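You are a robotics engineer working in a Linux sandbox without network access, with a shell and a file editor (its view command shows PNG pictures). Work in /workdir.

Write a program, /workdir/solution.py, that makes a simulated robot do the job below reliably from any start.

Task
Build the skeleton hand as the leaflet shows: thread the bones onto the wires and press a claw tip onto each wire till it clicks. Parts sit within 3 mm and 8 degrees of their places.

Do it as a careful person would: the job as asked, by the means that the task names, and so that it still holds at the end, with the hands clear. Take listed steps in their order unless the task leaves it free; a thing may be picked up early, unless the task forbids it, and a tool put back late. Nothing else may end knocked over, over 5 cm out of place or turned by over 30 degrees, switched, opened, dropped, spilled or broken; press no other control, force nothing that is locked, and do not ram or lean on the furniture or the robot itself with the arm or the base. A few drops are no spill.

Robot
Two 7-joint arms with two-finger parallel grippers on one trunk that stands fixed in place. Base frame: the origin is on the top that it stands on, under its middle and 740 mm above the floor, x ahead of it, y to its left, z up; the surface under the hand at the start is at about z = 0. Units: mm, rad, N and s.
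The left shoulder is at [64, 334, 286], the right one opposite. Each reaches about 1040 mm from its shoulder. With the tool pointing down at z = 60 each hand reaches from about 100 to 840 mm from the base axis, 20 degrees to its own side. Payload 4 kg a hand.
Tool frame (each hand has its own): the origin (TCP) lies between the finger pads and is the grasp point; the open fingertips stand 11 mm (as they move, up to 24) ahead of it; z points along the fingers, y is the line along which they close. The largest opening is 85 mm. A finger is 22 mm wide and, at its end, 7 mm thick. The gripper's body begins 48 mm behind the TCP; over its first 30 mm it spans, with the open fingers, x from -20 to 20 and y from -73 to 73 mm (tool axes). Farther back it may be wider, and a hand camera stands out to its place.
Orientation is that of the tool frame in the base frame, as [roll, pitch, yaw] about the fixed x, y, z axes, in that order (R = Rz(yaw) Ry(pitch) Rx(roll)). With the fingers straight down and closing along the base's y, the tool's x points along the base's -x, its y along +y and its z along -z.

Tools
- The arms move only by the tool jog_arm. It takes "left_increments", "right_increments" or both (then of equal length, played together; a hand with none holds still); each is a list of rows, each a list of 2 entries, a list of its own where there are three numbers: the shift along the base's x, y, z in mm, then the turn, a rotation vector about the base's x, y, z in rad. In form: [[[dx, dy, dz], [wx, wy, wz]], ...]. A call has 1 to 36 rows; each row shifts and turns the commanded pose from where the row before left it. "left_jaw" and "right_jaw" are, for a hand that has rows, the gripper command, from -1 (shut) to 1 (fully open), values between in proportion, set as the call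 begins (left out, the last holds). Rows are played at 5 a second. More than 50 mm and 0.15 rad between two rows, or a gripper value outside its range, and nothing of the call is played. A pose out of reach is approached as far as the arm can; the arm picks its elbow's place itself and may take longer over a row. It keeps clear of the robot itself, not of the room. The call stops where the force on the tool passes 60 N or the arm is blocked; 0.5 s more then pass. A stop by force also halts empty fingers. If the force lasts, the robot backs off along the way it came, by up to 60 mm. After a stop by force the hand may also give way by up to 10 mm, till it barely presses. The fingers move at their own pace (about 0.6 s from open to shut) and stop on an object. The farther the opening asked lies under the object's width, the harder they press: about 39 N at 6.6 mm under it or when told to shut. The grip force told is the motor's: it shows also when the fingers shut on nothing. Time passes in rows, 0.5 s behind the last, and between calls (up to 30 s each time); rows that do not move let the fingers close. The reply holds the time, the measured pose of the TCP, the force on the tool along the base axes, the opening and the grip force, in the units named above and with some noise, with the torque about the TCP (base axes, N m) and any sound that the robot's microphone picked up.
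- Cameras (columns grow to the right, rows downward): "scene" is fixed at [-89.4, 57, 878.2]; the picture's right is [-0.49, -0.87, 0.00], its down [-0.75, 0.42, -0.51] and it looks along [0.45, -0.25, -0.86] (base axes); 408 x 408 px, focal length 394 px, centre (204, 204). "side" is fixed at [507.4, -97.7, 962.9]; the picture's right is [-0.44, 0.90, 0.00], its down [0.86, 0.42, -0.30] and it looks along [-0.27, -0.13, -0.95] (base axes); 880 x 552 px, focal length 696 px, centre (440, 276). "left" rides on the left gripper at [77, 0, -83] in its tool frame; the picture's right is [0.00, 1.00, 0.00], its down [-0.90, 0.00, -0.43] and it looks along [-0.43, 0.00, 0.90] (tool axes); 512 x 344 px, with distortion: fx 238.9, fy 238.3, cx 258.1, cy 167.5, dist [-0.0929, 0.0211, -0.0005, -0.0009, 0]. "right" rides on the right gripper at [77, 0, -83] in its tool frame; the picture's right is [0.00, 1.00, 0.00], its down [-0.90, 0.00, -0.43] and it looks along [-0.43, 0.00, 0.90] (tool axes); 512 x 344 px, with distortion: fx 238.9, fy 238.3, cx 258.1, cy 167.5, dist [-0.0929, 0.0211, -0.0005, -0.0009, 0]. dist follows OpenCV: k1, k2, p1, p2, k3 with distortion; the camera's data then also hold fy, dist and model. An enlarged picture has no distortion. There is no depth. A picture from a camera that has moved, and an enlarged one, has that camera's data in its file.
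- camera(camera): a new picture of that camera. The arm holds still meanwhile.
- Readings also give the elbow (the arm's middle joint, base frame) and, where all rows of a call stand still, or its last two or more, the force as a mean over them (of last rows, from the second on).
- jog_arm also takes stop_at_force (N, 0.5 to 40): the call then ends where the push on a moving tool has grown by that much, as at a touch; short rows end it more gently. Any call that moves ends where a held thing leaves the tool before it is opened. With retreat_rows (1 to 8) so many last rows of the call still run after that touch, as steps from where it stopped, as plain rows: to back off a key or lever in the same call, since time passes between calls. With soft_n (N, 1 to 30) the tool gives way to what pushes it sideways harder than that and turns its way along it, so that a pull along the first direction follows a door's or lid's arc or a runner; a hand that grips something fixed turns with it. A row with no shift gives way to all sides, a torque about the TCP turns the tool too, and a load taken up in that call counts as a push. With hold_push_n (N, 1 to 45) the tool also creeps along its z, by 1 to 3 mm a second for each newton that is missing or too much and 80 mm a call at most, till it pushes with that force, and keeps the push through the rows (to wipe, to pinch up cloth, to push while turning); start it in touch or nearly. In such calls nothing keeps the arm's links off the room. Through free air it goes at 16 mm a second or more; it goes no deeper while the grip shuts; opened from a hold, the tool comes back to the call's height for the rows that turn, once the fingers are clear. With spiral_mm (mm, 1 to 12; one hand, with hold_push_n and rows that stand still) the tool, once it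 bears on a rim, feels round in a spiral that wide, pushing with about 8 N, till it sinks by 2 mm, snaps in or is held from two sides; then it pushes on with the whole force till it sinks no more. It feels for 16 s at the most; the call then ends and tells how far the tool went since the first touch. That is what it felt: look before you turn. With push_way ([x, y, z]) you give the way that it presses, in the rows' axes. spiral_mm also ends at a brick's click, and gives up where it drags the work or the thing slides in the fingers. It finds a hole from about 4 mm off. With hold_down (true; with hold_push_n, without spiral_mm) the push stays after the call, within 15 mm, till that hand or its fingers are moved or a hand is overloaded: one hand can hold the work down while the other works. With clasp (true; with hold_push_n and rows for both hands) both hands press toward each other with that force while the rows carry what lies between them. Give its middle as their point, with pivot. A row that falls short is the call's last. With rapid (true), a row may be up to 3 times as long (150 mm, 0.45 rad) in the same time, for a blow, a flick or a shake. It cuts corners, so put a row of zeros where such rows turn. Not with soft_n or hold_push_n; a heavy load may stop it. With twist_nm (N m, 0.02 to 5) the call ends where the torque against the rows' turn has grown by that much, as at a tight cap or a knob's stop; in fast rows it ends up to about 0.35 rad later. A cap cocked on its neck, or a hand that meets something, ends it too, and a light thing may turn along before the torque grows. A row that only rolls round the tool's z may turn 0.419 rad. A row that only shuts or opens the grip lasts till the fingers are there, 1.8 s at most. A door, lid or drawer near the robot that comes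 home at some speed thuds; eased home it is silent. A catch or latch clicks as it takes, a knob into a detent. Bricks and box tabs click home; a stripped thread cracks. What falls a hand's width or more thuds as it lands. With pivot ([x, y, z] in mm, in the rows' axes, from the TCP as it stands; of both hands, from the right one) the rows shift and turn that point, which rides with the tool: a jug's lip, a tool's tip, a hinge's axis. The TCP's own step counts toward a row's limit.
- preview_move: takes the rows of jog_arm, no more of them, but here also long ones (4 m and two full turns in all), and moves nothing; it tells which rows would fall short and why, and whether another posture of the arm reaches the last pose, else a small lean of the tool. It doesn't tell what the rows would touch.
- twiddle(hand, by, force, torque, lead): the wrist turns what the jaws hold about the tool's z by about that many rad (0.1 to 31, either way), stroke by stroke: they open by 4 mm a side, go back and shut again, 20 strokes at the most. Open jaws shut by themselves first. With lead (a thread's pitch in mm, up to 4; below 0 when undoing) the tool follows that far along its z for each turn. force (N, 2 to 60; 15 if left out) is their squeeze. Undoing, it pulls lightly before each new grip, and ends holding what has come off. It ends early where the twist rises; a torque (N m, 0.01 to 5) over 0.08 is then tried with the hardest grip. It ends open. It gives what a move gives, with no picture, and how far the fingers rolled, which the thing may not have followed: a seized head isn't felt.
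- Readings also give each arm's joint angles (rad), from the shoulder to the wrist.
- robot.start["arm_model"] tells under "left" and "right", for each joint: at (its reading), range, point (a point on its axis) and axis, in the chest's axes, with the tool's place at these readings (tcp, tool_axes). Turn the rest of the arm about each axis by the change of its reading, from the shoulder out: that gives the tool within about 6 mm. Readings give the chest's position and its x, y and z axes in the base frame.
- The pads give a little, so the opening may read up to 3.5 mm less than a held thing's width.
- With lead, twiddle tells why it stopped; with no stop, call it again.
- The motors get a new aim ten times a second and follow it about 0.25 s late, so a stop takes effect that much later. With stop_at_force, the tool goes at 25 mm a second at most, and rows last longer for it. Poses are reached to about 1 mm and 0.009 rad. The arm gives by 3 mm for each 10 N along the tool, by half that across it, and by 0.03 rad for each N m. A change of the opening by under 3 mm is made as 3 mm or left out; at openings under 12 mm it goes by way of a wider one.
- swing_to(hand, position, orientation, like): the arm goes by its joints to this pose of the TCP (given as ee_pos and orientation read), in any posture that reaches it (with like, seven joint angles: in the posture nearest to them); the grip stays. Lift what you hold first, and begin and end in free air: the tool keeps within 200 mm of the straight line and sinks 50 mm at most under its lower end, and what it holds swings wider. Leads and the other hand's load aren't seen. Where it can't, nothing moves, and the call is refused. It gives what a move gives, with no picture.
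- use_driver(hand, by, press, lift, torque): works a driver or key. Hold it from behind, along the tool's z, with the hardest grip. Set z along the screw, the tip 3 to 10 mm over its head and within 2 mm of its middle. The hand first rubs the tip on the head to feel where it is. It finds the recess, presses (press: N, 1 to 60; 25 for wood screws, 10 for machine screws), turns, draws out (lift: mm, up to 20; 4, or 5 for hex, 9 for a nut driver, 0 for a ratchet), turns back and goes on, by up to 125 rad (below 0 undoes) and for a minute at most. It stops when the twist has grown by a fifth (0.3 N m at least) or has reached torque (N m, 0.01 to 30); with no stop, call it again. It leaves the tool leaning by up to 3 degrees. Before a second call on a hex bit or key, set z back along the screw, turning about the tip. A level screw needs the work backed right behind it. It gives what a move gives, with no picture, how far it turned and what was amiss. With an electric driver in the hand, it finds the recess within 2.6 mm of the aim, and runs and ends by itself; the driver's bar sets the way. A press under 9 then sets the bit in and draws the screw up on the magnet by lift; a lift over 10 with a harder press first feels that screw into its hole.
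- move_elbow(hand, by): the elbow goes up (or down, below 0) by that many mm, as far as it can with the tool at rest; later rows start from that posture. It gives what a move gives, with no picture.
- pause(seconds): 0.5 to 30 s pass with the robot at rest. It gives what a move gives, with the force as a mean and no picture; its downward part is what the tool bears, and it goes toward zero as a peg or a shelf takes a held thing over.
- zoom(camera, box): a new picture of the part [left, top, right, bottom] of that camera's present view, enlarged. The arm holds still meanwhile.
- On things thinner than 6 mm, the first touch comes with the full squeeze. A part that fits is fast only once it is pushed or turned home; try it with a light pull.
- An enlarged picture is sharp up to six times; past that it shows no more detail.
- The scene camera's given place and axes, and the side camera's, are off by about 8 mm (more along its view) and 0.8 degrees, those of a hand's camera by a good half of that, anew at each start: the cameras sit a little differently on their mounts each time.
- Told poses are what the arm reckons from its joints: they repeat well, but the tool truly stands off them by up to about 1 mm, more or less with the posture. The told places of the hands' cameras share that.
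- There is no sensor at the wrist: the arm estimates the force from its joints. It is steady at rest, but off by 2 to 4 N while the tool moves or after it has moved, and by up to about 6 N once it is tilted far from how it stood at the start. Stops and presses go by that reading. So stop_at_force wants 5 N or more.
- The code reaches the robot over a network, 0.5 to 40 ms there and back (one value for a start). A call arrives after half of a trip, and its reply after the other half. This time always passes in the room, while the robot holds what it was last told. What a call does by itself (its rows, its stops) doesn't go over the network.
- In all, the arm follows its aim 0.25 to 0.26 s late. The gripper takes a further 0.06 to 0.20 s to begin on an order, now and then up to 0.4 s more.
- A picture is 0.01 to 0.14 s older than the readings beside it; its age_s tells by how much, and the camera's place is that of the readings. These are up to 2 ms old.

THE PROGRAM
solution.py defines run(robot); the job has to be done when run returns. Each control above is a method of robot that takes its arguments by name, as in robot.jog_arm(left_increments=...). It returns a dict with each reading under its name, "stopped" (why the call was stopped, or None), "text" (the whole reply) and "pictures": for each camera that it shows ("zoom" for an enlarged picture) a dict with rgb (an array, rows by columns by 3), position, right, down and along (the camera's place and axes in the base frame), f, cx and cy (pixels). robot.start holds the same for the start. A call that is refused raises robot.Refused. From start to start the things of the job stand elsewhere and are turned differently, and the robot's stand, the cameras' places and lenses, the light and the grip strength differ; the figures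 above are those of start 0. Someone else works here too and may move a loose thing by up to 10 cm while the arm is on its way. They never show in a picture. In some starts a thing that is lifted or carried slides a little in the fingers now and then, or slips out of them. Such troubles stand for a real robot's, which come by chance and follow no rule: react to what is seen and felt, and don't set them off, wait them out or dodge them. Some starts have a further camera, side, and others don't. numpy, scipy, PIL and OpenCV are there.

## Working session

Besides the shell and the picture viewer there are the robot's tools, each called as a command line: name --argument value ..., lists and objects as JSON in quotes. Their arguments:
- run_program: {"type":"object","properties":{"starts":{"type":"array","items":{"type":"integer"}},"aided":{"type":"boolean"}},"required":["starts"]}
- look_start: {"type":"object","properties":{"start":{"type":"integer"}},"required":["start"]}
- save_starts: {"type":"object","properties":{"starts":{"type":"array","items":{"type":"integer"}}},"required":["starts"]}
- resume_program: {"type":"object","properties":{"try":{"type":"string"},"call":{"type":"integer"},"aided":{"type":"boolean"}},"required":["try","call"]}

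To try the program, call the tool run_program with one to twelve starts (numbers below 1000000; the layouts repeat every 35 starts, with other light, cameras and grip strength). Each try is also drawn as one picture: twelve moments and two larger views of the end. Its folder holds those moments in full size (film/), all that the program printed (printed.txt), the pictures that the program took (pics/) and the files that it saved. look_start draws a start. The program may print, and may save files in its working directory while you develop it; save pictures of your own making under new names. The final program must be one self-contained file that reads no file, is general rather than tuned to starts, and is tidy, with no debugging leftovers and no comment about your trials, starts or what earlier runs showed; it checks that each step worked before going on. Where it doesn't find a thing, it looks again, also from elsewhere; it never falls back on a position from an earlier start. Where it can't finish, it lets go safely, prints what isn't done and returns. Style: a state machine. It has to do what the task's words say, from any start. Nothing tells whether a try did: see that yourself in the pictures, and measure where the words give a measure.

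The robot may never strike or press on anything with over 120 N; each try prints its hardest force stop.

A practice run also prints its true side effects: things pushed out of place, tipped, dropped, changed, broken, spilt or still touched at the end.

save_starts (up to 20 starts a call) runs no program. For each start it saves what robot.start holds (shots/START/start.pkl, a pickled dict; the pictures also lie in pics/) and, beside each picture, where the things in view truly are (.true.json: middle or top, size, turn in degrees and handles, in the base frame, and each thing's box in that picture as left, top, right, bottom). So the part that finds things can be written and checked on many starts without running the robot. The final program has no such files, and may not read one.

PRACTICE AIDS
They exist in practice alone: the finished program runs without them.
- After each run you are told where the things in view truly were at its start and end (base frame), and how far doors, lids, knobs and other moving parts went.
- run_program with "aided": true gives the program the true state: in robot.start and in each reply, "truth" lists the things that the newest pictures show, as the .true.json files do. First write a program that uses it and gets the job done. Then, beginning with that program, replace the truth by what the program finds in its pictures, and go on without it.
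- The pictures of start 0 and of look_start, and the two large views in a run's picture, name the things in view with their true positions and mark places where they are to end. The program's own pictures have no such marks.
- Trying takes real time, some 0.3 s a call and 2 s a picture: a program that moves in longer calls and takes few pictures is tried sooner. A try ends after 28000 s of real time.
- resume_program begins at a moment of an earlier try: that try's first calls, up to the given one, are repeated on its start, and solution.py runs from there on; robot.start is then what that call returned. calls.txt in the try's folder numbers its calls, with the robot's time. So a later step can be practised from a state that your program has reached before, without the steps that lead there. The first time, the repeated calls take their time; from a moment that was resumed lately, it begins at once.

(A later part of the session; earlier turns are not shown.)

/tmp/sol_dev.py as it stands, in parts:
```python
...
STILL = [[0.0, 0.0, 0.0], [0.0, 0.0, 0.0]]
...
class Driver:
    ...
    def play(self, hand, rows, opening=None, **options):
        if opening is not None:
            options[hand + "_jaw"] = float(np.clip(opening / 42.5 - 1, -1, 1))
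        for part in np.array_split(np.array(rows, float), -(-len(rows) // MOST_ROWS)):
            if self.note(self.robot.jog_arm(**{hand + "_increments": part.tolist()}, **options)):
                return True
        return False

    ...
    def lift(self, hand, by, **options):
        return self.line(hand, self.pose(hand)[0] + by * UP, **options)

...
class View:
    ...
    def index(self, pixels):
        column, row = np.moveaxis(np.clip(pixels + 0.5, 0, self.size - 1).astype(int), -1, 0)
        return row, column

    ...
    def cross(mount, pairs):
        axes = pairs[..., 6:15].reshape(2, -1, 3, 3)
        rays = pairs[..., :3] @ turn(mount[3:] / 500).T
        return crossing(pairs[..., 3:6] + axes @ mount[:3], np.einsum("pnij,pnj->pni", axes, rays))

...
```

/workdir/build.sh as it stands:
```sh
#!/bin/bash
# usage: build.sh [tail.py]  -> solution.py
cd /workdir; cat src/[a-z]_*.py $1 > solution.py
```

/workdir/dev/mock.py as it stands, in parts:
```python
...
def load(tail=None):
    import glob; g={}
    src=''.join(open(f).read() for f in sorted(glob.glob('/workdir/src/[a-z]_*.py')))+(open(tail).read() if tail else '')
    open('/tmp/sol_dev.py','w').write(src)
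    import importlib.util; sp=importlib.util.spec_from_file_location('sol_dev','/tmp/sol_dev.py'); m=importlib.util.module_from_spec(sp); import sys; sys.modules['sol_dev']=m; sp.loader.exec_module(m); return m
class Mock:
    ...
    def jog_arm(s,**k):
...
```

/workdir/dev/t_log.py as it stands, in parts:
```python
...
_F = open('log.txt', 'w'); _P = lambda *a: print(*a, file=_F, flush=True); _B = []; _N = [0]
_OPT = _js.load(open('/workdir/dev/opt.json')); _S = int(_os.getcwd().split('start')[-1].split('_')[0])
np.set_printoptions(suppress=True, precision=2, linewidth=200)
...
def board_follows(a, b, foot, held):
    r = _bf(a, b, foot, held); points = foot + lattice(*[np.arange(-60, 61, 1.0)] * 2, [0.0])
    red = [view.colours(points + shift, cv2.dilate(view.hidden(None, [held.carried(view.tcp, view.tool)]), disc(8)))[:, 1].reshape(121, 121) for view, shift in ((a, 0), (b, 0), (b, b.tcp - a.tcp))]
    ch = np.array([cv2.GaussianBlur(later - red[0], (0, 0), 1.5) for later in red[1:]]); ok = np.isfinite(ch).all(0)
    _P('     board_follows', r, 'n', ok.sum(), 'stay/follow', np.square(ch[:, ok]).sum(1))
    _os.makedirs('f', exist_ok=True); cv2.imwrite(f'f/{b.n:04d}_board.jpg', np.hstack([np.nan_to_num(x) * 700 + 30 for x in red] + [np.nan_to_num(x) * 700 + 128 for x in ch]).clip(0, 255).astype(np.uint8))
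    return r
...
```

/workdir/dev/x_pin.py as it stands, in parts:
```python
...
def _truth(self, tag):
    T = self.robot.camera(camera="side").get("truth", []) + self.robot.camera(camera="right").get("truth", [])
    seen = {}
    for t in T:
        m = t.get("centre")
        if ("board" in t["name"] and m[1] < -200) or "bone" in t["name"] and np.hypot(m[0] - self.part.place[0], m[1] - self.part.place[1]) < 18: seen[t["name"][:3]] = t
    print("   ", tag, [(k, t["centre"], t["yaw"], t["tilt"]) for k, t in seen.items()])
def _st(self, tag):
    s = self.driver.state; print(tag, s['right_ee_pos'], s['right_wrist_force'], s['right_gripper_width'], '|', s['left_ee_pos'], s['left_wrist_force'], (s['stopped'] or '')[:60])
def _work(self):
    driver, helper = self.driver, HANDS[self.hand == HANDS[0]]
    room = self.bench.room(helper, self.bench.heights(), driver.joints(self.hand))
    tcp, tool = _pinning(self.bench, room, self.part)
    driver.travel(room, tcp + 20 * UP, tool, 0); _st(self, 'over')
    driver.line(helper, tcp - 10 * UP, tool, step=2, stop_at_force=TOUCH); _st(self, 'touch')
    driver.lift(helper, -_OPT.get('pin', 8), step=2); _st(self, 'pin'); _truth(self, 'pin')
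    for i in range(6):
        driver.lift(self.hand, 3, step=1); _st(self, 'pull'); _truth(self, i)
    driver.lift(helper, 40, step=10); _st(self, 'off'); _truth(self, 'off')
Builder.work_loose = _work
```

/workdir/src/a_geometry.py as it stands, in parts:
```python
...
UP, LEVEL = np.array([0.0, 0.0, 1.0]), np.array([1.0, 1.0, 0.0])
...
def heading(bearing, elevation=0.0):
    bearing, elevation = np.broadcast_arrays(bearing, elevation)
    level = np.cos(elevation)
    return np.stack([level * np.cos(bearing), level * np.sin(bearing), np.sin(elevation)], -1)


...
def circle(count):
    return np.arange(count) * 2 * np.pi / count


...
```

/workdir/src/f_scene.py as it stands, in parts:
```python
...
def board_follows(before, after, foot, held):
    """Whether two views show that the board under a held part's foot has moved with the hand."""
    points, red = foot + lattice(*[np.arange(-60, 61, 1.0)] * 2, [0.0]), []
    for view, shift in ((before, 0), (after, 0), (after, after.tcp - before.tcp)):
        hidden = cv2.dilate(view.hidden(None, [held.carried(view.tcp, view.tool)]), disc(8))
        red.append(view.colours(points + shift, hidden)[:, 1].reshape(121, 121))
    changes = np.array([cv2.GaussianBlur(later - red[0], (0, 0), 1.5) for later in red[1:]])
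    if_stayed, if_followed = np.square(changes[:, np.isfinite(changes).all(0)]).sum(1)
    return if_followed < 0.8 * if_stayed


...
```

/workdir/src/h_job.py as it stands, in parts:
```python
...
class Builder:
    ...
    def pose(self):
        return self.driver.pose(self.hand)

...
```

```bash
cd /workdir && ./py - <<'EOF'
import json
s=open('/workdir/dev/x_pin.py').read()
a=s.index("    for i in range(6):"); b=s.index("    driver.lift(helper, 40")
s=s[:a]+'''    O = 0 * UP
    def pull(tag):
        driver.play(self.hand, [[3 * UP, O]] * 4 + [STILL]); _st(self, tag); _truth(self, tag)
        driver.play(self.hand, [[-3 * UP, O]] * 4 + [STILL])
    driver.play(self.hand, [[O, w * 0.1 * UP] for w in np.repeat([1, -1, -1, 1], 6)]); _st(self, 'twisted'); pull('after twist')
    ring = np.vstack([O, 7 * heading(circle(12)), 7 * heading(0.0), O])
    driver.play(self.hand, [[d, O] for d in np.diff(ring, axis=0)]); _st(self, 'circled'); pull('after circle')
    rock = 0.05 * np.cross(self.pose[1][:, 1], UP)
    driver.play(self.hand, [[O, w * rock] for w in np.repeat([1, -1, -1, 1], 6)], pivot=[0, 0, -27]); _st(self, 'rocked'); pull('after rock')
'''+s[b:]+"\nBuilder.report=lambda s:None"
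json.dump({"resume":"/workdir/runs/044_start68/snap/0161_pick.pkl","code":s,"pin":24}, open('/workdir/dev/opt.json','w'))
EOF
```

```text
(no output)
```

resume_program --try "044_start68" --call 161 --aided true

```text
start 68: the program ran to its end; ended at 231 s after 37 calls; force stops 0; side effects: sh long index is still touched; picture: runs/047_start68/film.png
truly, at the start (base frame, mm): bony palm middle [401.0, -103.0, 87.0], turned -19.0 degrees; long finger bone middle [264.0, -182.0, 21.0], turned 151.0 degrees; long finger bone middle [466.0, -320.0, 34.0], turned 115.0 degrees; long finger bone middle [492.0, 7.0, 33.0], turned 66.0 degrees; long finger bone middle [349.0, -431.0, 21.0], turned 151.0 degrees; long finger bone middle [298.0, -409.0, 21.0], turned -54.0 degrees; short finger bone middle [232.0, -59.0, 14.0], turned -31.0 degrees; short finger bone middle [318.0, -228.0, 14.0], turned 132.0 degrees; short finger bone middle [382.0, 202.0, 10.0], turned -75.0 degrees; short finger bone middle [233.0, -289.0, 14.0], turned -114.0 degrees; claw tip middle [272.0, 20.0, 7.0], turned 16.0 degrees; claw tip middle [457.0, -284.0, 7.0], turned -81.0 degrees; claw tip middle [464.0, -235.0, 7.0], turned -13.0 degrees; claw tip middle [409.0, -386.0, 19.0], turned 61.0 degrees; claw tip middle [360.0, -283.0, 7.0], turned -69.0 degrees; drying board middle [397.0, -345.0, 10.0], turned -90.0 degrees
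truly, at the end (base frame, mm): bony palm middle [401.0, -103.0, 87.0], turned -19.0 degrees; long finger bone middle [466.0, -125.0, 98.0], turned -178.0 degrees; long finger bone middle [466.0, -321.0, 35.0], turned 113.0 degrees; long finger bone middle [334.0, -79.0, 79.0], turned 96.0 degrees; long finger bone middle [349.0, -431.0, 21.0], turned 151.0 degrees; long finger bone middle [298.0, -409.0, 21.0], turned -54.0 degrees; short finger bone middle [232.0, -59.0, 14.0], turned -31.0 degrees; short finger bone middle [318.0, -228.0, 14.0], turned 132.0 degrees; short finger bone middle [382.0, 202.0, 10.0], turned -75.0 degrees; short finger bone middle [233.0, -289.0, 14.0], turned -114.0 degrees; claw tip middle [457.0, -283.0, 7.0], turned -82.0 degrees; claw tip middle [464.0, -235.0, 7.0], turned -13.0 degrees; claw tip middle [393.0, -320.0, 19.0], turned -14.0 degrees; claw tip middle [361.0, -278.0, 7.0], turned -73.0 degrees; drying board middle [397.0, -344.0, 10.0], turned -92.0 degrees; leaflet middle [630.0, -151.0, 133.0], turned -89.0 degrees
over [465.9, -321.1, 39.4] [1.4, 1.0, -0.6] 19.2 | [355.9, -309.4, 57.8] [1.3, 2.3, 0.7] 
touch [465.8, -321.1, 39.4] [1.5, 2.2, -0.3] 19.2 | [352.9, -311.3, 38.7] [1.0, 1.6, -1.4] stopped in row 14 (left hand): the force on the tool changed
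pin [465.9, -321.3, 39.3] [2.1, 0.1, -0.8] 19.2 | [352.6, -311.3, 35.8] [-6.0, 14.1, 28.7] 
    pin [('lon', [466.0, -321.0, 34.0], 113.0, 1), ('dry', [396.0, -343.0, 10.0], -92.0, 0)]
twisted [465.9, -322.0, 39.5] [0.9, -0.6, -0.7] 19.2 | [352.7, -311.7, 35.8] [-5.5, 13.5, 29.0] 
after twist [465.1, -322.7, 45.8] [5.1, -4.0, -13.0] 19.2 | [352.5, -311.9, 38.0] [-6.0, 16.2, 31.4] 
    after twist [('lon', [465.0, -322.0, 40.0], 112.0, 0), ('dry', [396.0, -344.0, 13.0], -92.0, 2)]
circled [466.0, -324.5, 39.7] [1.3, -4.5, -0.9] 19.2 | [353.1, -313.4, 35.7] [-5.4, 12.3, 23.6] 
after circle [465.3, -324.0, 46.3] [4.0, -3.9, -13.1] 19.2 | [352.6, -313.2, 38.1] [-6.0, 13.5, 28.9] 
    after circle [('lon', [465.0, -323.0, 40.0], 112.0, 0), ('dry', [396.0, -346.0, 14.0], -93.0, 2)]
rocked [466.0, -323.3, 41.3] [0.5, -3.5, 3.1] 19.2 | [353.3, -313.1, 35.7] [-5.2, 10.8, 25.5] 
after rock [465.3, -323.0, 45.8] [2.6, -2.4, -12.2] 19.2 | [352.9, -313.2, 37.3] [-5.6, 12.4, 27.7] 
    after rock [('lon', [465.0, -323.0, 40.0], 113.0, 1), ('dry', [396.0, -345.0, 12.0], -93.0, 2)]
off [466.2, -321.1, 41.3] [0.0, -0.3, 3.6] 19.2 | [352.5, -310.7, 55.9] [0.6, 1.0, 0.7] 
    off [('lon', [466.0, -321.0, 35.0], 113.0, 1), ('dry', [397.0, -344.0, 10.0], -92.0, 0)]
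```

```bash
cd /workdir && echo '{}' > dev/opt.json && cat > /tmp/r.py <<'EOF'
import glob, cv2, numpy as np, json
for f in sorted(glob.glob('runs/0[2-4]*/f/*_board.jpg')):
    im = cv2.imread(f, 0).astype(float); a, b = (im[:, 363:484] - 128) / 700, (im[:, 484:] - 128) / 700
    ok = (abs(a) > 0) | (abs(b) > 0)
    e = lambda x, lo, hi: np.clip(abs(x) - lo, 0, hi).sum()
    print(f[5:], 'sq %.1f %.1f' % ((a**2).sum(), (b**2).sum()), '| clip %.1f %.1f' % (e(a, .03, .05), e(b, .03, .05)), '| n', (abs(a) > .05).sum(), (abs(b) > .05).sum(), '| votes', (abs(a) - abs(b) > .04).sum(), (abs(b) - abs(a) > .04).sum())
import re
lay = {}
for f in glob.glob('shots/*/pics/*.true.json'):
    s = int(f.split('/')[1]); T = json.load(open(f)); T = T if isinstance(T, list) else T.get('things', T.get('truth', []))
    for t in T:
        c = t.get('centre') or t.get('middle')
        if c and ('bone' in t['name'] or 'claw' in t['name']) and (('long' in t['name'] and c[2] > 30) or ('short' in t['name'] and c[2] > 24) or ('claw' in t['name'] and c[2] > 25)): lay.setdefault(s % 35, set()).add((t['name'][0], round(c[0]), round(c[1]), round(c[2])))
for s in sorted(lay): print(s, sorted(lay[s]))
EOF
./py /tmp/r.py
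```

```text
031_start33/f/0172_board.jpg sq 14.0 2.9 | clip 35.7 13.1 | n 728 255 | votes 621 145
031_start33/f/0302_board.jpg sq 6.2 2.1 | clip 22.1 9.2 | n 437 162 | votes 408 192
031_start33/f/0401_board.jpg sq 10.7 2.7 | clip 40.1 13.3 | n 797 267 | votes 697 157
044_start33/f/0110_board.jpg sq 0.5 2.6 | clip 0.7 9.6 | n 0 188 | votes 0 136
044_start33/f/0178_board.jpg sq 13.4 2.2 | clip 33.1 11.4 | n 676 242 | votes 609 148
044_start33/f/0183_board.jpg sq 9.8 23.6 | clip 28.4 48.5 | n 585 971 | votes 27 601
044_start68/f/0108_board.jpg sq 0.2 1.7 | clip 0.0 5.8 | n 0 113 | votes 0 126
044_start68/f/0173_board.jpg sq 12.2 2.9 | clip 32.1 13.0 | n 653 252 | votes 563 139
044_start68/f/0178_board.jpg sq 15.4 1.4 | clip 36.0 6.4 | n 725 121 | votes 681 56
044_start68/f/0308_board.jpg sq 2.6 1.5 | clip 12.4 6.7 | n 243 133 | votes 222 137
044_start68/f/0313_board.jpg sq 3.5 1.6 | clip 13.9 7.0 | n 284 139 | votes 267 148
044_start68/f/0567_board.jpg sq 1.7 1.2 | clip 7.0 5.2 | n 134 106 | votes 96 55
044_start68/f/0572_board.jpg sq 2.2 1.3 | clip 10.2 5.2 | n 223 107 | votes 153 70
044_start68/f/0671_board.jpg sq 4.0 0.8 | clip 18.5 3.1 | n 386 66 | votes 351 23
044_start68/f/0676_board.jpg sq 15.1 14.7 | clip 52.9 48.6 | n 1147 1008 | votes 253 114
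045_start68/f/0171_board.jpg sq 13.4 1.8 | clip 33.4 8.6 | n 682 169 | votes 612 85
046_start68/f/0172_board.jpg sq 13.7 1.3 | clip 33.4 5.5 | n 695 109 | votes 634 43
047_start68/f/0173_board.jpg sq 11.5 1.3 | clip 32.0 6.5 | n 660 133 | votes 579 37
2 [('l', 239, -34, 33)]
3 [('l', 349, 149, 33)]
6 [('s', 474, 51, 26)]
7 [('s', 316, -14, 26)]
8 [('l', 260, -368, 33)]
9 [('s', 247, 278, 27)]
10 [('l', 326, -52, 33)]
14 [('l', 233, -382, 33), ('l', 337, -307, 33)]
17 [('l', 232, 127, 33), ('l', 326, 209, 34), ('s', 279, -310, 26)]
18 [('l', 318, -330, 33)]
19 [('s', 189, 85, 26)]
20 [('l', 437, 132, 33)]
22 [('l', 401, -348, 33)]
23 [('s', 330, -381, 26)]
24 [('s', 176, -82, 26), ('s', 374, -480, 26)]
27 [('l', 342, 364, 33), ('l', 405, -42, 33)]
28 [('s', 262, -308, 26)]
31 [('l', 490, -253, 33), ('s', 365, -246, 26)]
33 [('l', 466, -320, 34), ('l', 492, 7, 33)]
34 [('s', 362, -45, 26), ('s', 443, -1, 26)]
```

```bash
cd /workdir && cat > /tmp/e.py <<'EOF'
from dev.ed import ed
ed('f', '''    changes = np.array([cv2.GaussianBlur(later - red[0], (0, 0), 1.5) for later in red[1:]])
    if_stayed, if_followed = np.square(changes[:, np.isfinite(changes).all(0)]).sum(1)
    return if_followed < 0.8 * if_stayed
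''', '''    off_if_stayed, off_if_followed = (abs(cv2.GaussianBlur(later - red[0], (0, 0), 1.5)) for later in red[1:])
    lead = np.nan_to_num(off_if_stayed - off_if_followed)
    return (lead > 0.04).sum() > 20 + (lead < -0.04).sum() / 2
''')
s = open('dev/t_log.py').read()
s = s.replace("'stay/follow', np.square(ch[:, ok]).sum(1))", "'follow/stay votes', (abs(ch[0]) - abs(ch[1]) > 0.04).sum(), (abs(ch[1]) - abs(ch[0]) > 0.04).sum())")
open('dev/t_log.py', 'w').write(s)
EOF
./py /tmp/e.py && ./build.sh dev/t_log.py && cat dev/opt.json
```

```text
{}
```

run_program --starts '[44,52,49,59,62,66,69,103]'

```text
start 44: the program ran to its end; ended at 1574 s after 1170 calls; force stops 0; side effects: none; picture: runs/048_start44/film.png
truly, at the start (base frame, mm): bony palm middle [247.0, -57.0, 87.0], turned -93.0 degrees; long finger bone middle [410.0, 74.0, 21.0], turned 97.0 degrees; long finger bone middle [413.0, -234.0, 13.0], turned -90.0 degrees; long finger bone middle [364.0, 234.0, 21.0], turned 5.0 degrees; long finger bone middle [345.0, -11.0, 21.0], turned -47.0 degrees; long finger bone middle [269.0, -187.0, 21.0], turned -29.0 degrees; short finger bone middle [247.0, 278.0, 27.0], turned 27.0 degrees; short finger bone middle [175.0, -308.0, 14.0], turned -49.0 degrees; short finger bone middle [244.0, 220.0, 14.0], turned 16.0 degrees; short finger bone middle [315.0, -318.0, 14.0], turned 171.0 degrees; claw tip middle [336.0, -78.0, 7.0], turned 56.0 degrees; claw tip middle [162.0, -2.0, 7.0], turned -24.0 degrees; claw tip middle [360.0, 175.0, 7.0], turned -6.0 degrees; claw tip middle [363.0, -123.0, 7.0], turned 108.0 degrees; claw tip middle [407.0, -290.0, 7.0], turned -23.0 degrees; leaflet middle [531.0, -50.0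, 133.0], turned -90.0 degrees
truly, at the end (base frame, mm): bony palm middle [246.0, -57.0, 87.0], turned -93.0 degrees; long finger bone middle [242.0, -124.0, 98.0], turned 168.0 degrees; long finger bone middle [246.0, -57.0, 115.0], turned -160.0 degrees; long finger bone middle [248.0, -24.0, 109.0], turned -116.0 degrees; long finger bone middle [250.0, 14.0, 79.0], turned -29.0 degrees; long finger bone middle [244.0, -92.0, 110.0], turned -25.0 degrees; short finger bone middle [244.0, -92.0, 145.0], turned 64.0 degrees; short finger bone middle [246.0, -58.0, 150.0], turned 171.0 degrees; short finger bone middle [248.0, -24.0, 144.0], turned 25.0 degrees; short finger bone middle [242.0, -124.0, 133.0], turned -156.0 degrees; claw tip middle [242.0, -125.0, 164.0], turned 106.0 degrees; claw tip middle [246.0, -58.0, 181.0], turned 70.0 degrees; claw tip middle [250.0, 14.0, 118.0], turned 160.0 degrees; claw tip middle [248.0, -24.0, 175.0], turned -40.0 degrees; claw tip middle [244.0, -91.0, 177.0], turned 165.0 degrees
set_down: stopped in row 18 (left hand): the held thing left the tool; the commanded pose is now the measured one
set_down: stopped in row 9 (left hand): the held thing left the tool; the commanded pose is now the measured one
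The hand is built.

start 52: the program ran to its end; ended at 984 s after 816 calls; force stops 0; side effects: none; picture: runs/048_start52/film.png
truly, at the start (base frame, mm): bony palm middle [197.0, -36.0, 87.0], turned -179.0 degrees; long finger bone middle [232.0, 127.0, 33.0], turned -24.0 degrees; long finger bone middle [436.0, -30.0, 21.0], turned 151.0 degrees; long finger bone middle [326.0, 209.0, 34.0], turned 163.0 degrees; long finger bone middle [186.0, -233.0, 21.0], turned -111.0 degrees; long finger bone middle [191.0, -287.0, 21.0], turned 175.0 degrees; short finger bone middle [228.0, -188.0, 14.0], turned 50.0 degrees; short finger bone middle [312.0, -386.0, 14.0], turned 12.0 degrees; short finger bone middle [407.0, 205.0, 14.0], turned 72.0 degrees; short finger bone middle [279.0, -310.0, 26.0], turned -68.0 degrees; claw tip middle [344.0, 144.0, 12.0], turned 58.0 degrees; claw tip middle [271.0, -393.0, 7.0], turned -18.0 degrees; claw tip middle [168.0, 196.0, 7.0], turned -68.0 degrees; claw tip middle [398.0, -99.0, 7.0], turned -48.0 degrees; claw tip middle [364.0, -151.0, 7.0], turned 7.0 degrees; leaflet middle [572.0, -104.0, 133.0], turned -90.0 degrees
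truly, at the end (base frame, mm): bony palm middle [197.0, -36.0, 87.0], turned -179.0 degrees; long finger bone middle [267.0, -34.0, 79.0], turned -10.0 degrees; long finger bone middle [230.0, -35.0, 109.0], turned 116.0 degrees; long finger bone middle [196.0, -35.0, 115.0], turned 69.0 degrees; long finger bone middle [129.0, -36.0, 98.0], turned -72.0 degrees; long finger bone middle [162.0, -36.0, 110.0], turned -155.0 degrees; short finger bone middle [128.0, -36.0, 133.0], turned 24.0 degrees; short finger bone middle [195.0, -35.0, 150.0], turned 69.0 degrees; short finger bone middle [161.0, -36.0, 145.0], turned 62.0 degrees; short finger bone middle [229.0, -35.0, 144.0], turned -67.0 degrees; claw tip middle [195.0, -36.0, 181.0], turned -172.0 degrees; claw tip middle [268.0, -35.0, 118.0], turned 89.0 degrees; claw tip middle [162.0, -36.0, 176.0], turned -72.0 degrees; claw tip middle [230.0, -35.0, 176.0], turned 66.0 degrees; claw tip middle [129.0, -37.0, 165.0], turned -14.0 degrees
set_down: stopped in row 6 (right hand): the held thing left the tool; the commanded pose is now the measured one
The hand is built.

start 49: the program ran to its end; ended at 1262 s after 965 calls; force stops 0; side effects: none; picture: runs/048_start49/film.png
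truly, at the start (base frame, mm): bony palm middle [252.0, -137.0, 87.0], turned -92.0 degrees; long finger bone middle [344.0, 144.0, 21.0], turned 81.0 degrees; long finger bone middle [233.0, -382.0, 33.0], turned -140.0 degrees; long finger bone middle [390.0, 152.0, 21.0], turned 13.0 degrees; long finger bone middle [237.0, -271.0, 21.0], turned -19.0 degrees; long finger bone middle [337.0, -307.0, 33.0], turned -24.0 degrees; short finger bone middle [149.0, 107.0, 14.0], turned 50.0 degrees; short finger bone middle [321.0, -412.0, 14.0], turned 123.0 degrees; short finger bone middle [160.0, -184.0, 14.0], turned 21.0 degrees; short finger bone middle [333.0, -162.0, 14.0], turned -164.0 degrees; claw tip middle [269.0, 66.0, 19.0], turned -31.0 degrees; claw tip middle [414.0, -201.0, 7.0], turned -10.0 degrees; claw tip middle [398.0, -78.0, 7.0], turned 10.0 degrees; claw tip middle [281.0, -280.0, 7.0], turned 45.0 degrees; claw tip middle [184.0, -350.0, 7.0], turned 89.0 degrees; leaflet middle [531.0, -150.0, 133.0], turned -90.0 degrees
truly, at the end (base frame, mm): bony palm middle [251.0, -136.0, 87.0], turned -92.0 degrees; long finger bone middle [253.0, -104.0, 109.0], turned 21.0 degrees; long finger bone middle [252.0, -138.0, 115.0], turned -158.0 degrees; long finger bone middle [251.0, -171.0, 110.0], turned -5.0 degrees; long finger bone middle [254.0, -66.0, 79.0], turned -82.0 degrees; long finger bone middle [250.0, -204.0, 98.0], turned 6.0 degrees; short finger bone middle [251.0, -172.0, 145.0], turned -9.0 degrees; short finger bone middle [252.0, -137.0, 150.0], turned 137.0 degrees; short finger bone middle [253.0, -104.0, 144.0], turned 75.0 degrees; short finger bone middle [250.0, -205.0, 133.0], turned 117.0 degrees; claw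 tip middle [249.0, -205.0, 164.0], turned 13.0 degrees; claw tip middle [253.0, -66.0, 118.0], turned -73.0 degrees; claw tip middle [250.0, -171.0, 176.0], turned 94.0 degrees; claw tip middle [251.0, -137.0, 183.0], turned 18.0 degrees; claw tip middle [253.0, -104.0, 177.0], turned -68.0 degrees
The hand is built.

start 59: the program ran to its end; ended at 1529 s after 1145 calls; force stops 0; side effects: none; picture: runs/048_start59/film.png
truly, at the start (base frame, mm): bony palm middle [259.0, -219.0, 87.0], turned -95.0 degrees; long finger bone middle [396.0, -289.0, 21.0], turned -131.0 degrees; long finger bone middle [355.0, -138.0, 21.0], turned 1.0 degrees; long finger bone middle [237.0, 24.0, 21.0], turned 84.0 degrees; long finger bone middle [133.0, -455.0, 21.0], turned 5.0 degrees; long finger bone middle [404.0, -167.0, 21.0], turned 119.0 degrees; short finger bone middle [411.0, 56.0, 14.0], turned -177.0 degrees; short finger bone middle [374.0, -480.0, 26.0], turned 97.0 degrees; short finger bone middle [176.0, -82.0, 26.0], turned -90.0 degrees; short finger bone middle [284.0, -374.0, 14.0], turned 110.0 degrees; claw tip middle [236.0, -23.0, 19.0], turned 167.0 degrees; claw tip middle [378.0, -337.0, 7.0], turned -8.0 degrees; claw tip middle [174.0, 27.0, 7.0], turned 101.0 degrees; claw tip middle [311.0, -516.0, 7.0], turned -133.0 degrees; claw tip middle [146.0, -256.0, 7.0], turned -30.0 degrees; drying board middle [297.0, -445.0, 10.0], turned -90.0 degrees
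truly, at the end (base frame, mm): bony palm middle [257.0, -219.0, 87.0], turned -94.0 degrees; long finger bone middle [252.0, -287.0, 98.0], turned -70.0 degrees; long finger bone middle [262.0, -149.0, 79.0], turned -62.0 degrees; long finger bone middle [254.0, -254.0, 110.0], turned 79.0 degrees; long finger bone middle [257.0, -221.0, 115.0], turned 20.0 degrees; long finger bone middle [259.0, -186.0, 109.0], turned -167.0 degrees; short finger bone middle [254.0, -254.0, 145.0], turned -162.0 degrees; short finger bone middle [259.0, -187.0, 144.0], turned 94.0 degrees; short finger bone middle [252.0, -287.0, 133.0], turned -137.0 degrees; short finger bone middle [257.0, -221.0, 150.0], turned 109.0 degrees; claw tip middle [262.0, -148.0, 118.0], turned -154.0 degrees; claw tip middle [257.0, -220.0, 181.0], turned 101.0 degrees; claw tip middle [252.0, -287.0, 164.0], turned 156.0 degrees; claw tip middle [259.0, -187.0, 175.0], turned -64.0 degrees; claw tip middle [254.0, -254.0, 176.0], turned -145.0 degrees
set_down: stopped in row 6 (left hand): the held thing left the tool; the commanded pose is now the measured one
The hand is built.

start 62: the program ran to its end; ended at 960 s after 782 calls; force stops 0; side effects: none; picture: runs/048_start62/film.png
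truly, at the start (base frame, mm): bony palm middle [277.0, 200.0, 87.0], turned 5.0 degrees; long finger bone middle [453.0, 190.0, 21.0], turned -138.0 degrees; long finger bone middle [432.0, 59.0, 21.0], turned -128.0 degrees; long finger bone middle [342.0, 364.0, 33.0], turned 94.0 degrees; long finger bone middle [405.0, -42.0, 33.0], turned -20.0 degrees; long finger bone middle [373.0, -131.0, 21.0], turned 170.0 degrees; short finger bone middle [448.0, 101.0, 14.0], turned 158.0 degrees; short finger bone middle [240.0, 5.0, 14.0], turned 20.0 degrees; short finger bone middle [227.0, 81.0, 14.0], turned 82.0 degrees; short finger bone middle [482.0, 59.0, 14.0], turned 101.0 degrees; claw tip middle [468.0, 345.0, 19.0], turned -36.0 degrees; claw tip middle [453.0, 249.0, 7.0], turned -17.0 degrees; claw tip middle [252.0, 377.0, 7.0], turned -164.0 degrees; claw tip middle [333.0, -118.0, 7.0], turned -69.0 degrees; claw tip middle [243.0, 36.0, 7.0], turned -112.0 degrees; pin cap middle [419.0, 462.0, 7.0], turned -90.0 degrees
truly, at the end (base frame, mm): bony palm middle [277.0, 200.0, 87.0], turned 5.0 degrees; long finger bone middle [206.0, 194.0, 79.0], turned 68.0 degrees; long finger bone middle [244.0, 198.0, 109.0], turned -164.0 degrees; long finger bone middle [345.0, 207.0, 98.0], turned 120.0 degrees; long finger bone middle [312.0, 204.0, 110.0], turned 28.0 degrees; long finger bone middle [278.0, 201.0, 115.0], turned -152.0 degrees; short finger bone middle [244.0, 198.0, 144.0], turned 151.0 degrees; short finger bone middle [312.0, 204.0, 145.0], turned 118.0 degrees; short finger bone middle [345.0, 207.0, 133.0], turned 132.0 degrees; short finger bone middle [278.0, 201.0, 150.0], turned 65.0 degrees; claw tip middle [278.0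, 200.0, 181.0], turned -147.0 degrees; claw tip middle [244.0, 197.0, 175.0], turned -38.0 degrees; claw tip middle [312.0, 203.0, 176.0], turned -128.0 degrees; claw tip middle [345.0, 206.0, 164.0], turned -5.0 degrees; claw tip middle [206.0, 193.0, 118.0], turned -16.0 degrees
The hand is built.

start 66: the program ran to its end; ended at 1663 s after 1251 calls; force stops 0; side effects: none; picture: runs/048_start66/film.png
truly, at the start (base frame, mm): bony palm middle [341.0, -85.0, 87.0], turned -89.0 degrees; long finger bone middle [246.0, 117.0, 21.0], turned 57.0 degrees; long finger bone middle [490.0, -253.0, 33.0], turned -41.0 degrees; long finger bone middle [477.0, -92.0, 21.0], turned -163.0 degrees; long finger bone middle [230.0, -164.0, 21.0], turned -27.0 degrees; long finger bone middle [478.0, -142.0, 21.0], turned 123.0 degrees; short finger bone middle [231.0, -60.0, 14.0], turned -58.0 degrees; short finger bone middle [261.0, -7.0, 14.0], turned -9.0 degrees; short finger bone middle [483.0, 214.0, 14.0], turned -171.0 degrees; short finger bone middle [365.0, -246.0, 26.0], turned -180.0 degrees; claw tip middle [422.0, 37.0, 7.0], turned 128.0 degrees; claw tip middle [318.0, -346.0, 7.0], turned -108.0 degrees; claw tip middle [406.0, 234.0, 7.0], turned -122.0 degrees; claw tip middle [412.0, -340.0, 7.0], turned -81.0 degrees; claw tip middle [485.0, -345.0, 7.0], turned -114.0 degrees; drying board middle [397.0, -245.0, 10.0], turned -90.0 degrees
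truly, at the end (base frame, mm): bony palm middle [341.0, -85.0, 87.0], turned -89.0 degrees; long finger bone middle [342.0, -85.0, 115.0], turned 66.0 degrees; long finger bone middle [342.0, -119.0, 110.0], turned -15.0 degrees; long finger bone middle [341.0, -13.0, 79.0], turned -154.0 degrees; long finger bone middle [343.0, -153.0, 98.0], turned -40.0 degrees; long finger bone middle [342.0, -52.0, 109.0], turned 140.0 degrees; short finger bone middle [342.0, -51.0, 144.0], turned -107.0 degrees; short finger bone middle [342.0, -152.0, 133.0], turned -83.0 degrees; short finger bone middle [342.0, -86.0, 150.0], turned -169.0 degrees; short finger bone middle [342.0, -120.0, 145.0], turned -162.0 degrees; claw tip middle [342.0, -153.0, 164.0], turned 129.0 degrees; claw tip middle [341.0, -86.0, 181.0], turned 180.0 degrees; claw tip middle [342.0, -120.0, 176.0], turned 136.0 degrees; claw tip middle [341.0, -14.0, 118.0], turned -111.0 degrees; claw tip middle [341.0, -52.0, 175.0], turned -106.0 degrees
set_down: stopped in row 5 (right hand): the held thing left the tool; the commanded pose is now the measured one
aim: stopped in row 9 (left hand): the held thing left the tool; the commanded pose is now the measured one
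set_down: stopped in row 4 (right hand): the held thing left the tool; the commanded pose is now the measured one
The hand is built.

start 69: the program ran to its end; ended at 1025 s after 812 calls; force stops 0; side effects: none; picture: runs/048_start69/film.png
truly, at the start (base frame, mm): bony palm middle [394.0, -179.0, 87.0], turned 85.0 degrees; long finger bone middle [366.0, -319.0, 21.0], turned -166.0 degrees; long finger bone middle [296.0, -318.0, 21.0], turned -168.0 degrees; long finger bone middle [222.0, 40.0, 21.0], turned 46.0 degrees; long finger bone middle [445.0, -462.0, 21.0], turned 5.0 degrees; long finger bone middle [358.0, -481.0, 21.0], turned -109.0 degrees; short finger bone middle [362.0, -45.0, 26.0], turned -153.0 degrees; short finger bone middle [213.0, -158.0, 14.0], turned 99.0 degrees; short finger bone middle [443.0, -1.0, 26.0], turned 16.0 degrees; short finger bone middle [490.0, -467.0, 14.0], turned 87.0 degrees; claw tip middle [298.0, -20.0, 19.0], turned -64.0 degrees; claw tip middle [263.0, -157.0, 7.0], turned 47.0 degrees; claw tip middle [188.0, -60.0, 7.0], turned -166.0 degrees; claw tip middle [182.0, -294.0, 7.0], turned 133.0 degrees; claw tip middle [274.0, -424.0, 19.0], turned -92.0 degrees; leaflet middle [574.0, -171.0, 133.0], turned -91.0 degrees
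truly, at the end (base frame, mm): bony palm middle [394.0, -178.0, 87.0], turned 84.0 degrees; long finger bone middle [387.0, -248.0, 79.0], turned -167.0 degrees; long finger bone middle [401.0, -111.0, 98.0], turned -145.0 degrees; long finger bone middle [391.0, -211.0, 109.0], turned -4.0 degrees; long finger bone middle [398.0, -143.0, 110.0], turned -43.0 degrees; long finger bone middle [395.0, -177.0, 115.0], turned -102.0 degrees; short finger bone middle [401.0, -111.0, 133.0], turned -143.0 degrees; short finger bone middle [391.0, -211.0, 144.0], turned 152.0 degrees; short finger bone middle [398.0, -143.0, 145.0], turned -29.0 degrees; short finger bone middle [395.0, -177.0, 150.0], turned 144.0 degrees; claw tip middle [391.0, -212.0, 176.0], turned 177.0 degrees; claw tip middle [401.0, -111.0, 164.0], turned -167.0 degrees; claw tip middle [397.0, -143.0, 176.0], turned 157.0 degrees; claw tip middle [394.0, -177.0, 181.0], turned -179.0 degrees; claw tip middle [387.0, -249.0, 118.0], turned 27.0 degrees
The hand is built.

start 103: the program ran to its end; ended at 1708 s after 1294 calls; force stops 0; side effects: none; picture: runs/048_start103/film.png
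truly, at the start (base frame, mm): bony palm middle [401.0, -103.0, 87.0], turned -19.0 degrees; long finger bone middle [264.0, -182.0, 21.0], turned 151.0 degrees; long finger bone middle [466.0, -320.0, 34.0], turned 115.0 degrees; long finger bone middle [492.0, 7.0, 33.0], turned 66.0 degrees; long finger bone middle [349.0, -431.0, 21.0], turned 151.0 degrees; long finger bone middle [298.0, -409.0, 21.0], turned -54.0 degrees; short finger bone middle [232.0, -59.0, 14.0], turned -31.0 degrees; short finger bone middle [318.0, -228.0, 14.0], turned 132.0 degrees; short finger bone middle [382.0, 202.0, 10.0], turned -75.0 degrees; short finger bone middle [233.0, -289.0, 14.0], turned -114.0 degrees; claw tip middle [272.0, 20.0, 7.0], turned 16.0 degrees; claw tip middle [457.0, -284.0, 7.0], turned -81.0 degrees; claw tip middle [464.0, -235.0, 7.0], turned -13.0 degrees; claw tip middle [409.0, -386.0, 19.0], turned 61.0 degrees; claw tip middle [360.0, -283.0, 7.0], turned -69.0 degrees; drying board middle [397.0, -345.0, 10.0], turned -90.0 degrees
truly, at the end (base frame, mm): bony palm middle [401.0, -103.0, 87.0], turned -19.0 degrees; long finger bone middle [465.0, -127.0, 98.0], turned 140.0 degrees; long finger bone middle [403.0, -104.0, 115.0], turned 56.0 degrees; long finger bone middle [335.0, -80.0, 79.0], turned 91.0 degrees; long finger bone middle [370.0, -92.0, 109.0], turned -178.0 degrees; long finger bone middle [434.0, -115.0, 110.0], turned -154.0 degrees; short finger bone middle [466.0, -127.0, 133.0], turned -87.0 degrees; short finger bone middle [435.0, -115.0, 145.0], turned 139.0 degrees; short finger bone middle [403.0, -104.0, 150.0], turned -74.0 degrees; short finger bone middle [370.0, -92.0, 144.0], turned -101.0 degrees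; claw tip middle [465.0, -126.0, 164.0], turned 129.0 degrees; claw tip middle [434.0, -115.0, 176.0], turned -93.0 degrees; claw tip middle [370.0, -92.0, 175.0], turned -35.0 degrees; claw tip middle [334.0, -80.0, 119.0], turned -172.0 degrees; claw tip middle [402.0, -103.0, 181.0], turned -94.0 degrees
take_up: stopped in row 2 (right hand): the held thing left the tool; the commanded pose is now the measured one
The hand is built.
```

```bash
cd /workdir && grep -H "board_follows\|WORK_LOOSE" runs/048_start*/log.txt | sed 's/runs.048_//; s/log.txt://; s/  */ /g' | cut -c1-100; for s in 44 52 49 59 62 66 69 103; do echo $s clicks $(grep -c "snap\|click" runs/048_start$s/log.txt) presses $(grep -c "PRESS" runs/048_start$s/log.txt); done; grep -n "PUSH_ON" runs/048_start49/log.txt
```

```text
start103/ board_follows False n 6387 follow/stay votes 0 295
start103/ board_follows True n 6254 follow/stay votes 330 152
start103/[180] t=201 WORK_LOOSE right ('long bone', 1)
start103/ board_follows True n 6266 follow/stay votes 331 179
start103/ board_follows True n 6387 follow/stay votes 273 185
start103/[315] t=341 WORK_LOOSE right ('long bone', 3)
start103/ board_follows True n 6203 follow/stay votes 372 260
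start49/ board_follows False n 6279 follow/stay votes 0 958
start49/ board_follows False n 7220 follow/stay votes 0 357
start52/ board_follows False n 6541 follow/stay votes 0 380
start52/ board_follows False n 6831 follow/stay votes 2 1100
start59/ board_follows False n 6884 follow/stay votes 1 697
start59/ board_follows False n 5853 follow/stay votes 0 217
start62/ board_follows False n 6731 follow/stay votes 0 764
start62/ board_follows False n 6844 follow/stay votes 0 959
start66/ board_follows False n 6448 follow/stay votes 0 512
start66/ board_follows False n 6462 follow/stay votes 0 915
start69/ board_follows False n 5615 follow/stay votes 0 926
start69/ board_follows False n 6274 follow/stay votes 0 254
44 clicks 5 presses 2
52 clicks 5 presses 2
49 clicks 5 presses 3
59 clicks 5 presses 3
62 clicks 5 presses 3
66 clicks 5 presses 2
69 clicks 5 presses 2
103 clicks 5 presses 3
464:[565] t=665 PUSH_ON right ('claw tip', 0)
536:[641] t=785 PUSH_ON left ('claw tip', 4)
620:[722] t=912 PUSH_ON left ('claw tip', 1)
730:[832] t=1071 PUSH_ON left ('claw tip', 3)
838:[943] t=1233 PUSH_ON right ('claw tip', 2)
```

```bash
cd /workdir && awk '/PUSH_ON/{p=1} /CHOOSE/{p=0} p' runs/048_start49/log.txt | sed 's/stopped in row/row/; s/(\(right\|left\) hand): the force on the tool changed[^[]*/T /; s/; the comma[^[]*//; s/  */ /g; s/\[ /[/g' | cut -c1-150
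```

```text
[565] t=665 PUSH_ON right ('claw tip', 0)
 move 566 [254.0, -66.3, 134.2] F [-0.8, 0.2, -0.1] w 18.5 depth 4.1 row 10 T 
 move 567 [253.8, -66.4, 129.0] F [-1.5, -0.4, 0.9] w 18.5 depth 9.3 row 10 T ['heard: snap']
 move 568 [253.7, -67.5, 128.9] F [-0.9, 0.2, 1.7] w 33.3 corner 104.6 
 move 569 [253.4, -67.4, 175.0] F [-1.1, -1.8, -0.1] w 33.3 corner 150.7 
[569] t=672 CHECK right ('claw tip', 0)
 fit refit_palm [571, 573] d [0.45 0.28 0.12] r [-0.01 -0.02 0.27] like [0.91, 0.89]
 fills 0.80
 fills 0.75
 fit check [571, 573] d [0.04 -0.17 0.95] r [1.98 0.74 -0.01] like [0.8, 0.78]
[641] t=785 PUSH_ON left ('claw tip', 4)
 move 642 [249.6, -205.1, 182.2] F [-0.3, 0.2, 1.2] w 18.5 depth 2.1 row 9 T 
 move 643 [249.7, -205.4, 175.0] F [0.4, 3.7, 20.3] w 18.5 depth 9.4 ['heard: snap']
 move 644 [249.7, -205.4, 175.0] F [1.4, 0.2, 10.8] w 18.5 depth 9.4 
 move 645 [249.7, -205.3, 174.9] F [2.4, -0.2, 2.2] w 33.3 corner 150.5 
 move 646 [250.1, -203.4, 215.0] F [0.1, 1.6, 1.2] w 33.3 corner 190.6 
[646] t=794 CHECK left ('claw tip', 4)
 fit refit_palm [648, 650] d [0.48 -0.05 0.25] r [0.07 -0. 0.15] like [0.92, 0.91]
 fills 0.76
 fills 0.77
 fit check [648, 650] d [-0.32 -0.17 1.33] r [2.77 -0.4 0. ] like [0.8, 0.79]
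[722] t=912 PUSH_ON left ('claw tip', 1)
 move 723 [252.9, -104.6, 191.7] F [0.4, -0.8, -0.9] w 18.8 depth 3.7 row 11 T 
 move 724 [252.8, -104.2, 186.3] F [1.9, 0.9, -4.6] w 18.8 depth 9.2 row 12 T 
 move 725 [252.8, -104.3, 186.4] F [1.8, 0.9, 0.0] w 33.3 corner 162.0 
 move 726 [253.3, -104.1, 235.2] F [1.1, -0.5, 0.1] w 33.3 corner 210.8 
[726] t=920 CHECK left ('claw tip', 1)
 fit refit_palm [728, 730] d [-0.01 0.1 0. ] r [0.04 -0.05 0.21] like [0.92, 0.92]
 fills 0.80
 fills 0.81
 fit check [728, 730] d [-0.26 0.09 1.71] r [1.48 0.48 -0. ] like [0.79, 0.81]
[730] t=924 PRESS left ('claw tip', 1)
 move 732 [252.1, -104.2, 227.6] F [0.3, -0.2, -0.7] w 0.0 corner 203.3 
 move 733 [252.0, -104.1, 219.0] F [0.0, 0.8, 3.2] w 0.0 corner 194.7 row 9 T 
 move 734 [252.5, -105.5, 218.0] F [-1.7, 0.9, 9.0] w 0.0 corner 193.6 
 move 735 [253.0, -104.8, 218.3] F [0.1, 1.0, 12.3] w 0.0 corner 193.9 ['heard: snap']
 move 736 [252.4, -102.4, 253.9] F [2.7, -1.0, 0.7] w 0.0 corner 229.6 
[736] t=933 CHECK left ('claw tip', 1)
 fit refit_palm [738, 740] d [0.23 -0.05 0.66] r [0.09 -0.03 -0.33] like [0.92, 0.92]
 fills 0.80
 fills 0.74
 fit check [738, 740] d [0.13 0.28 1.24] r [1.36 1.66 -0.01] like [0.8, 0.79]
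[832] t=1071 PUSH_ON left ('claw tip', 3)
 move 833 [250.7, -171.6, 193.6] F [1.1, 0.8, 1.6] w 18.8 depth 3.1 row 12 T 
 move 834 [250.7, -171.0, 191.5] F [0.3, -1.4, 1.3] w 18.8 depth 5.2 row 12 T 
 move 835 [250.2, -170.6, 191.4] F [-0.5, -1.2, 2.4] w 32.8 corner 167.1 
 move 836 [250.3, -171.1, 232.9] F [1.3, 0.8, 0.3] w 32.8 corner 208.6 
[836] t=1079 CHECK left ('claw tip', 3)
 fit refit_palm [838, 840] d [0.4 -0.47 1.52] r [0.03 -0. 0.13] like [0.92, 0.91]
 fills 0.85
 fills 0.89
 fit check [838, 840] d [-0.25 0.06 3.85] r [0.93 -0.94 0.01] like [0.79, 0.82]
[840] t=1083 PRESS left ('claw tip', 3)
 move 842 [252.8, -171.3, 231.9] F [0.1, 1.0, 1.8] w 0.0 corner 207.5 
 move 843 [250.4, -171.9, 232.1] F [0.9, 0.3, 1.5] w 0.0 corner 207.7 
 move 844 [251.3, -172.4, 230.8] F [3.1, 0.4, 0.3] w 0.0 corner 206.4 
 move 845 [250.6, -171.8, 232.2] F [2.9, 0.4, -0.3] w 0.0 corner 207.8 
 move 846 [250.7, -172.5, 221.9] F [0.6, -0.3, 1.4] w 0.0 corner 197.5 row 13 T 
 move 847 [250.9, -173.1, 221.7] F [0.4, -0.3, 7.1] w 0.0 corner 197.4 
 move 848 [251.0, -173.5, 221.5] F [1.3, -0.7, 12.8] w 0.0 corner 197.1 
 move 849 [251.3, -172.7, 219.8] F [1.5, 0.0, 14.5] w 0.0 corner 195.4 
 move 850 [251.6, -172.5, 217.8] F [0.2, -0.5, 17.7] w 0.0 corner 193.4 ['heard: snap']
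 move 851 [250.9, -169.8, 252.4] F [1.0, -0.9, -0.7] w 0.0 corner 228.0 
[851] t=1096 CHECK left ('claw tip', 3)
 fit refit_palm [853, 855] d [-0.13 0.15 0.09] r [0.01 -0.05 -0. ] like [0.92, 0.91]
 fills 0.69
 fills 0.72
 fit check [853, 855] d [-0.34 0.2 0.01] r [-0.29 0.08 -0. ] like [0.8, 0.8]
[943] t=1233 PUSH_ON right ('claw tip', 2)
 move 944 [251.3, -137.7, 197.6] F [0.4, -0.1, 0.0] w 18.5 depth 4.7 row 10 T 
 move 945 [251.4, -137.2, 193.4] F [-0.2, 0.5, -3.1] w 18.5 depth 8.9 row 10 T 
 move 946 [251.4, -137.2, 193.4] F [-0.4, 0.2, 1.2] w 33.3 corner 169.1 
 move 947 [251.5, -138.4, 240.8] F [-0.4, 1.0, -0.7] w 33.3 corner 216.5 
[947] t=1240 CHECK right ('claw tip', 2)
 fit refit_palm [949, 951] d [0.24 0.07 -0.22] r [-0.06 -0.04 -0.08] like [0.9, 0.89]
 fills 0.83
 fills 0.81
 fit check [949, 951] d [-0.17 0.37 2.15] r [-1.39 0.8 -0.03] like [0.83, 0.8]
[951] t=1243 PRESS right ('claw tip', 2)
 move 953 [252.7, -136.7, 235.8] F [-0.8, -0.5, 1.7] w 0.0 corner 211.5 
 move 954 [250.5, -136.4, 234.0] F [-1.6, 0.0, 1.4] w 0.0 corner 209.7 
 move 955 [251.8, -136.8, 235.5] F [-1.2, -0.5, 0.6] w 0.0 corner 211.2 
 move 956 [252.1, -136.8, 235.5] F [0.6, 0.2, -0.1] w 0.0 corner 211.2 
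 move 957 [251.9, -136.8, 225.4] F [0.4, -1.3, 2.3] w 0.0 corner 201.1 row 10 T 
 move 958 [252.5, -136.1, 225.0] F [-0.6, 0.3, 11.5] w 0.0 corner 200.6 
 move 959 [252.7, -136.6, 223.8] F [-0.5, -0.4, 16.8] w 0.0 corner 199.5 ['heard: snap']
 move 960 [251.3, -138.0, 262.9] F [-0.2, -2.5, -0.8] w 0.0 corner 238.5 
[960] t=1254 CHECK right ('claw tip', 2)
 fit refit_palm [962, 964] d [0.27 -0. 0.43] r [-0.05 -0.06 0.2 ] like [0.91, 0.89]
 fills 0.78
 fills 0.78
 fit check [962, 964] d [-0.2 0.13 0.48] r [-0.01 0.68 -0. ] like [0.8, 0.79]
```

```bash
cd /workdir && cat > solution.py <<'EOF'
import numpy as np
def show(robot, tag):
    T = robot.camera(camera="scene").get("truth", [])
    print(tag, [(t["centre"], t.get("tilt"), {k: v for k, v in t.items() if k not in ("centre", "tilt", "name", "box", "yaw", "size")}) for t in T if "claw" in t["name"] and t["centre"][2] > 179])
def run(robot):
    show(robot, "snapped")
    for i in range(3):
        r = robot.jog_arm(right_increments=[[[0, 0, -2], [0, 0, 0]]] * 2)
        print(r["right_ee_pos"], r["right_wrist_force"], r["stopped"]); show(robot, i)
    r = robot.jog_arm(right_increments=[[[0, 0, 10], [0, 0, 0]]] * 8); show(robot, "off")
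EOF
ls runs/048_start49; sed -n 957,961p runs/048_start49/calls.txt
```

```text
calls.txt
f
film
film.png
log.txt
pics
printed.txt
snap
solution.py
957 1250.3 s jog_arm
958 1251.0 s jog_arm
959 1251.9 s jog_arm
960 1253.6 s jog_arm
961 1255.1 s jog_arm
```

resume_program --try "048_start49" --call 959 --aided true

```text
start 49: the program ran to its end; ended at 1257 s after 9 calls; force stops 0; side effects: none; picture: runs/049_start49/film.png
truly, at the start (base frame, mm): bony palm middle [252.0, -137.0, 87.0], turned -92.0 degrees; long finger bone middle [344.0, 144.0, 21.0], turned 81.0 degrees; long finger bone middle [233.0, -382.0, 33.0], turned -140.0 degrees; long finger bone middle [390.0, 152.0, 21.0], turned 13.0 degrees; long finger bone middle [237.0, -271.0, 21.0], turned -19.0 degrees; long finger bone middle [337.0, -307.0, 33.0], turned -24.0 degrees; short finger bone middle [149.0, 107.0, 14.0], turned 50.0 degrees; short finger bone middle [321.0, -412.0, 14.0], turned 123.0 degrees; short finger bone middle [160.0, -184.0, 14.0], turned 21.0 degrees; short finger bone middle [333.0, -162.0, 14.0], turned -164.0 degrees; claw tip middle [269.0, 66.0, 19.0], turned -31.0 degrees; claw tip middle [414.0, -201.0, 7.0], turned -10.0 degrees; claw tip middle [398.0, -78.0, 7.0], turned 10.0 degrees; claw tip middle [281.0, -280.0, 7.0], turned 45.0 degrees; claw tip middle [184.0, -350.0, 7.0], turned 89.0 degrees; leaflet middle [531.0, -150.0, 133.0], turned -90.0 degrees
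truly, at the end (base frame, mm): bony palm middle [251.0, -136.0, 87.0], turned -92.0 degrees; long finger bone middle [253.0, -104.0, 109.0], turned 21.0 degrees; long finger bone middle [252.0, -138.0, 115.0], turned -158.0 degrees; long finger bone middle [251.0, -171.0, 110.0], turned -5.0 degrees; long finger bone middle [254.0, -66.0, 79.0], turned -82.0 degrees; long finger bone middle [250.0, -204.0, 98.0], turned 6.0 degrees; short finger bone middle [251.0, -172.0, 145.0], turned -9.0 degrees; short finger bone middle [251.0, -138.0, 150.0], turned 137.0 degrees; short finger bone middle [253.0, -104.0, 144.0], turned 75.0 degrees; short finger bone middle [250.0, -205.0, 133.0], turned 117.0 degrees; claw tip middle [249.0, -205.0, 164.0], turned 13.0 degrees; claw tip middle [253.0, -66.0, 118.0], turned -73.0 degrees; claw tip middle [250.0, -171.0, 176.0], turned 94.0 degrees; claw tip middle [251.0, -137.0, 181.0], turned 18.0 degrees; claw tip middle [253.0, -104.0, 177.0], turned -68.0 degrees; drying board middle [282.0, 43.0, 10.0], turned -84.0 degrees
snapped [([252.0, -137.0, 183.0], 3, {'foot_top_z': [164.0, 201.0]})]
[252.7, -136.3, 222.6] [0.7, -0.9, 22.1] None
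0 [([252.0, -137.0, 181.0], 4, {'foot_top_z': [163.0, 200.0]})]
[252.9, -136.0, 222.5] [-0.8, -2.9, 32.3] None
1 [([252.0, -137.0, 181.0], 5, {'foot_top_z': [162.0, 200.0]})]
[253.5, -135.5, 222.4] [-2.2, -4.3, 41.9] None
2 [([252.0, -136.0, 181.0], 6, {'foot_top_z': [162.0, 201.0]})]
off [([251.0, -137.0, 181.0], 1, {'foot_top_z': [163.0, 200.0]})]
```

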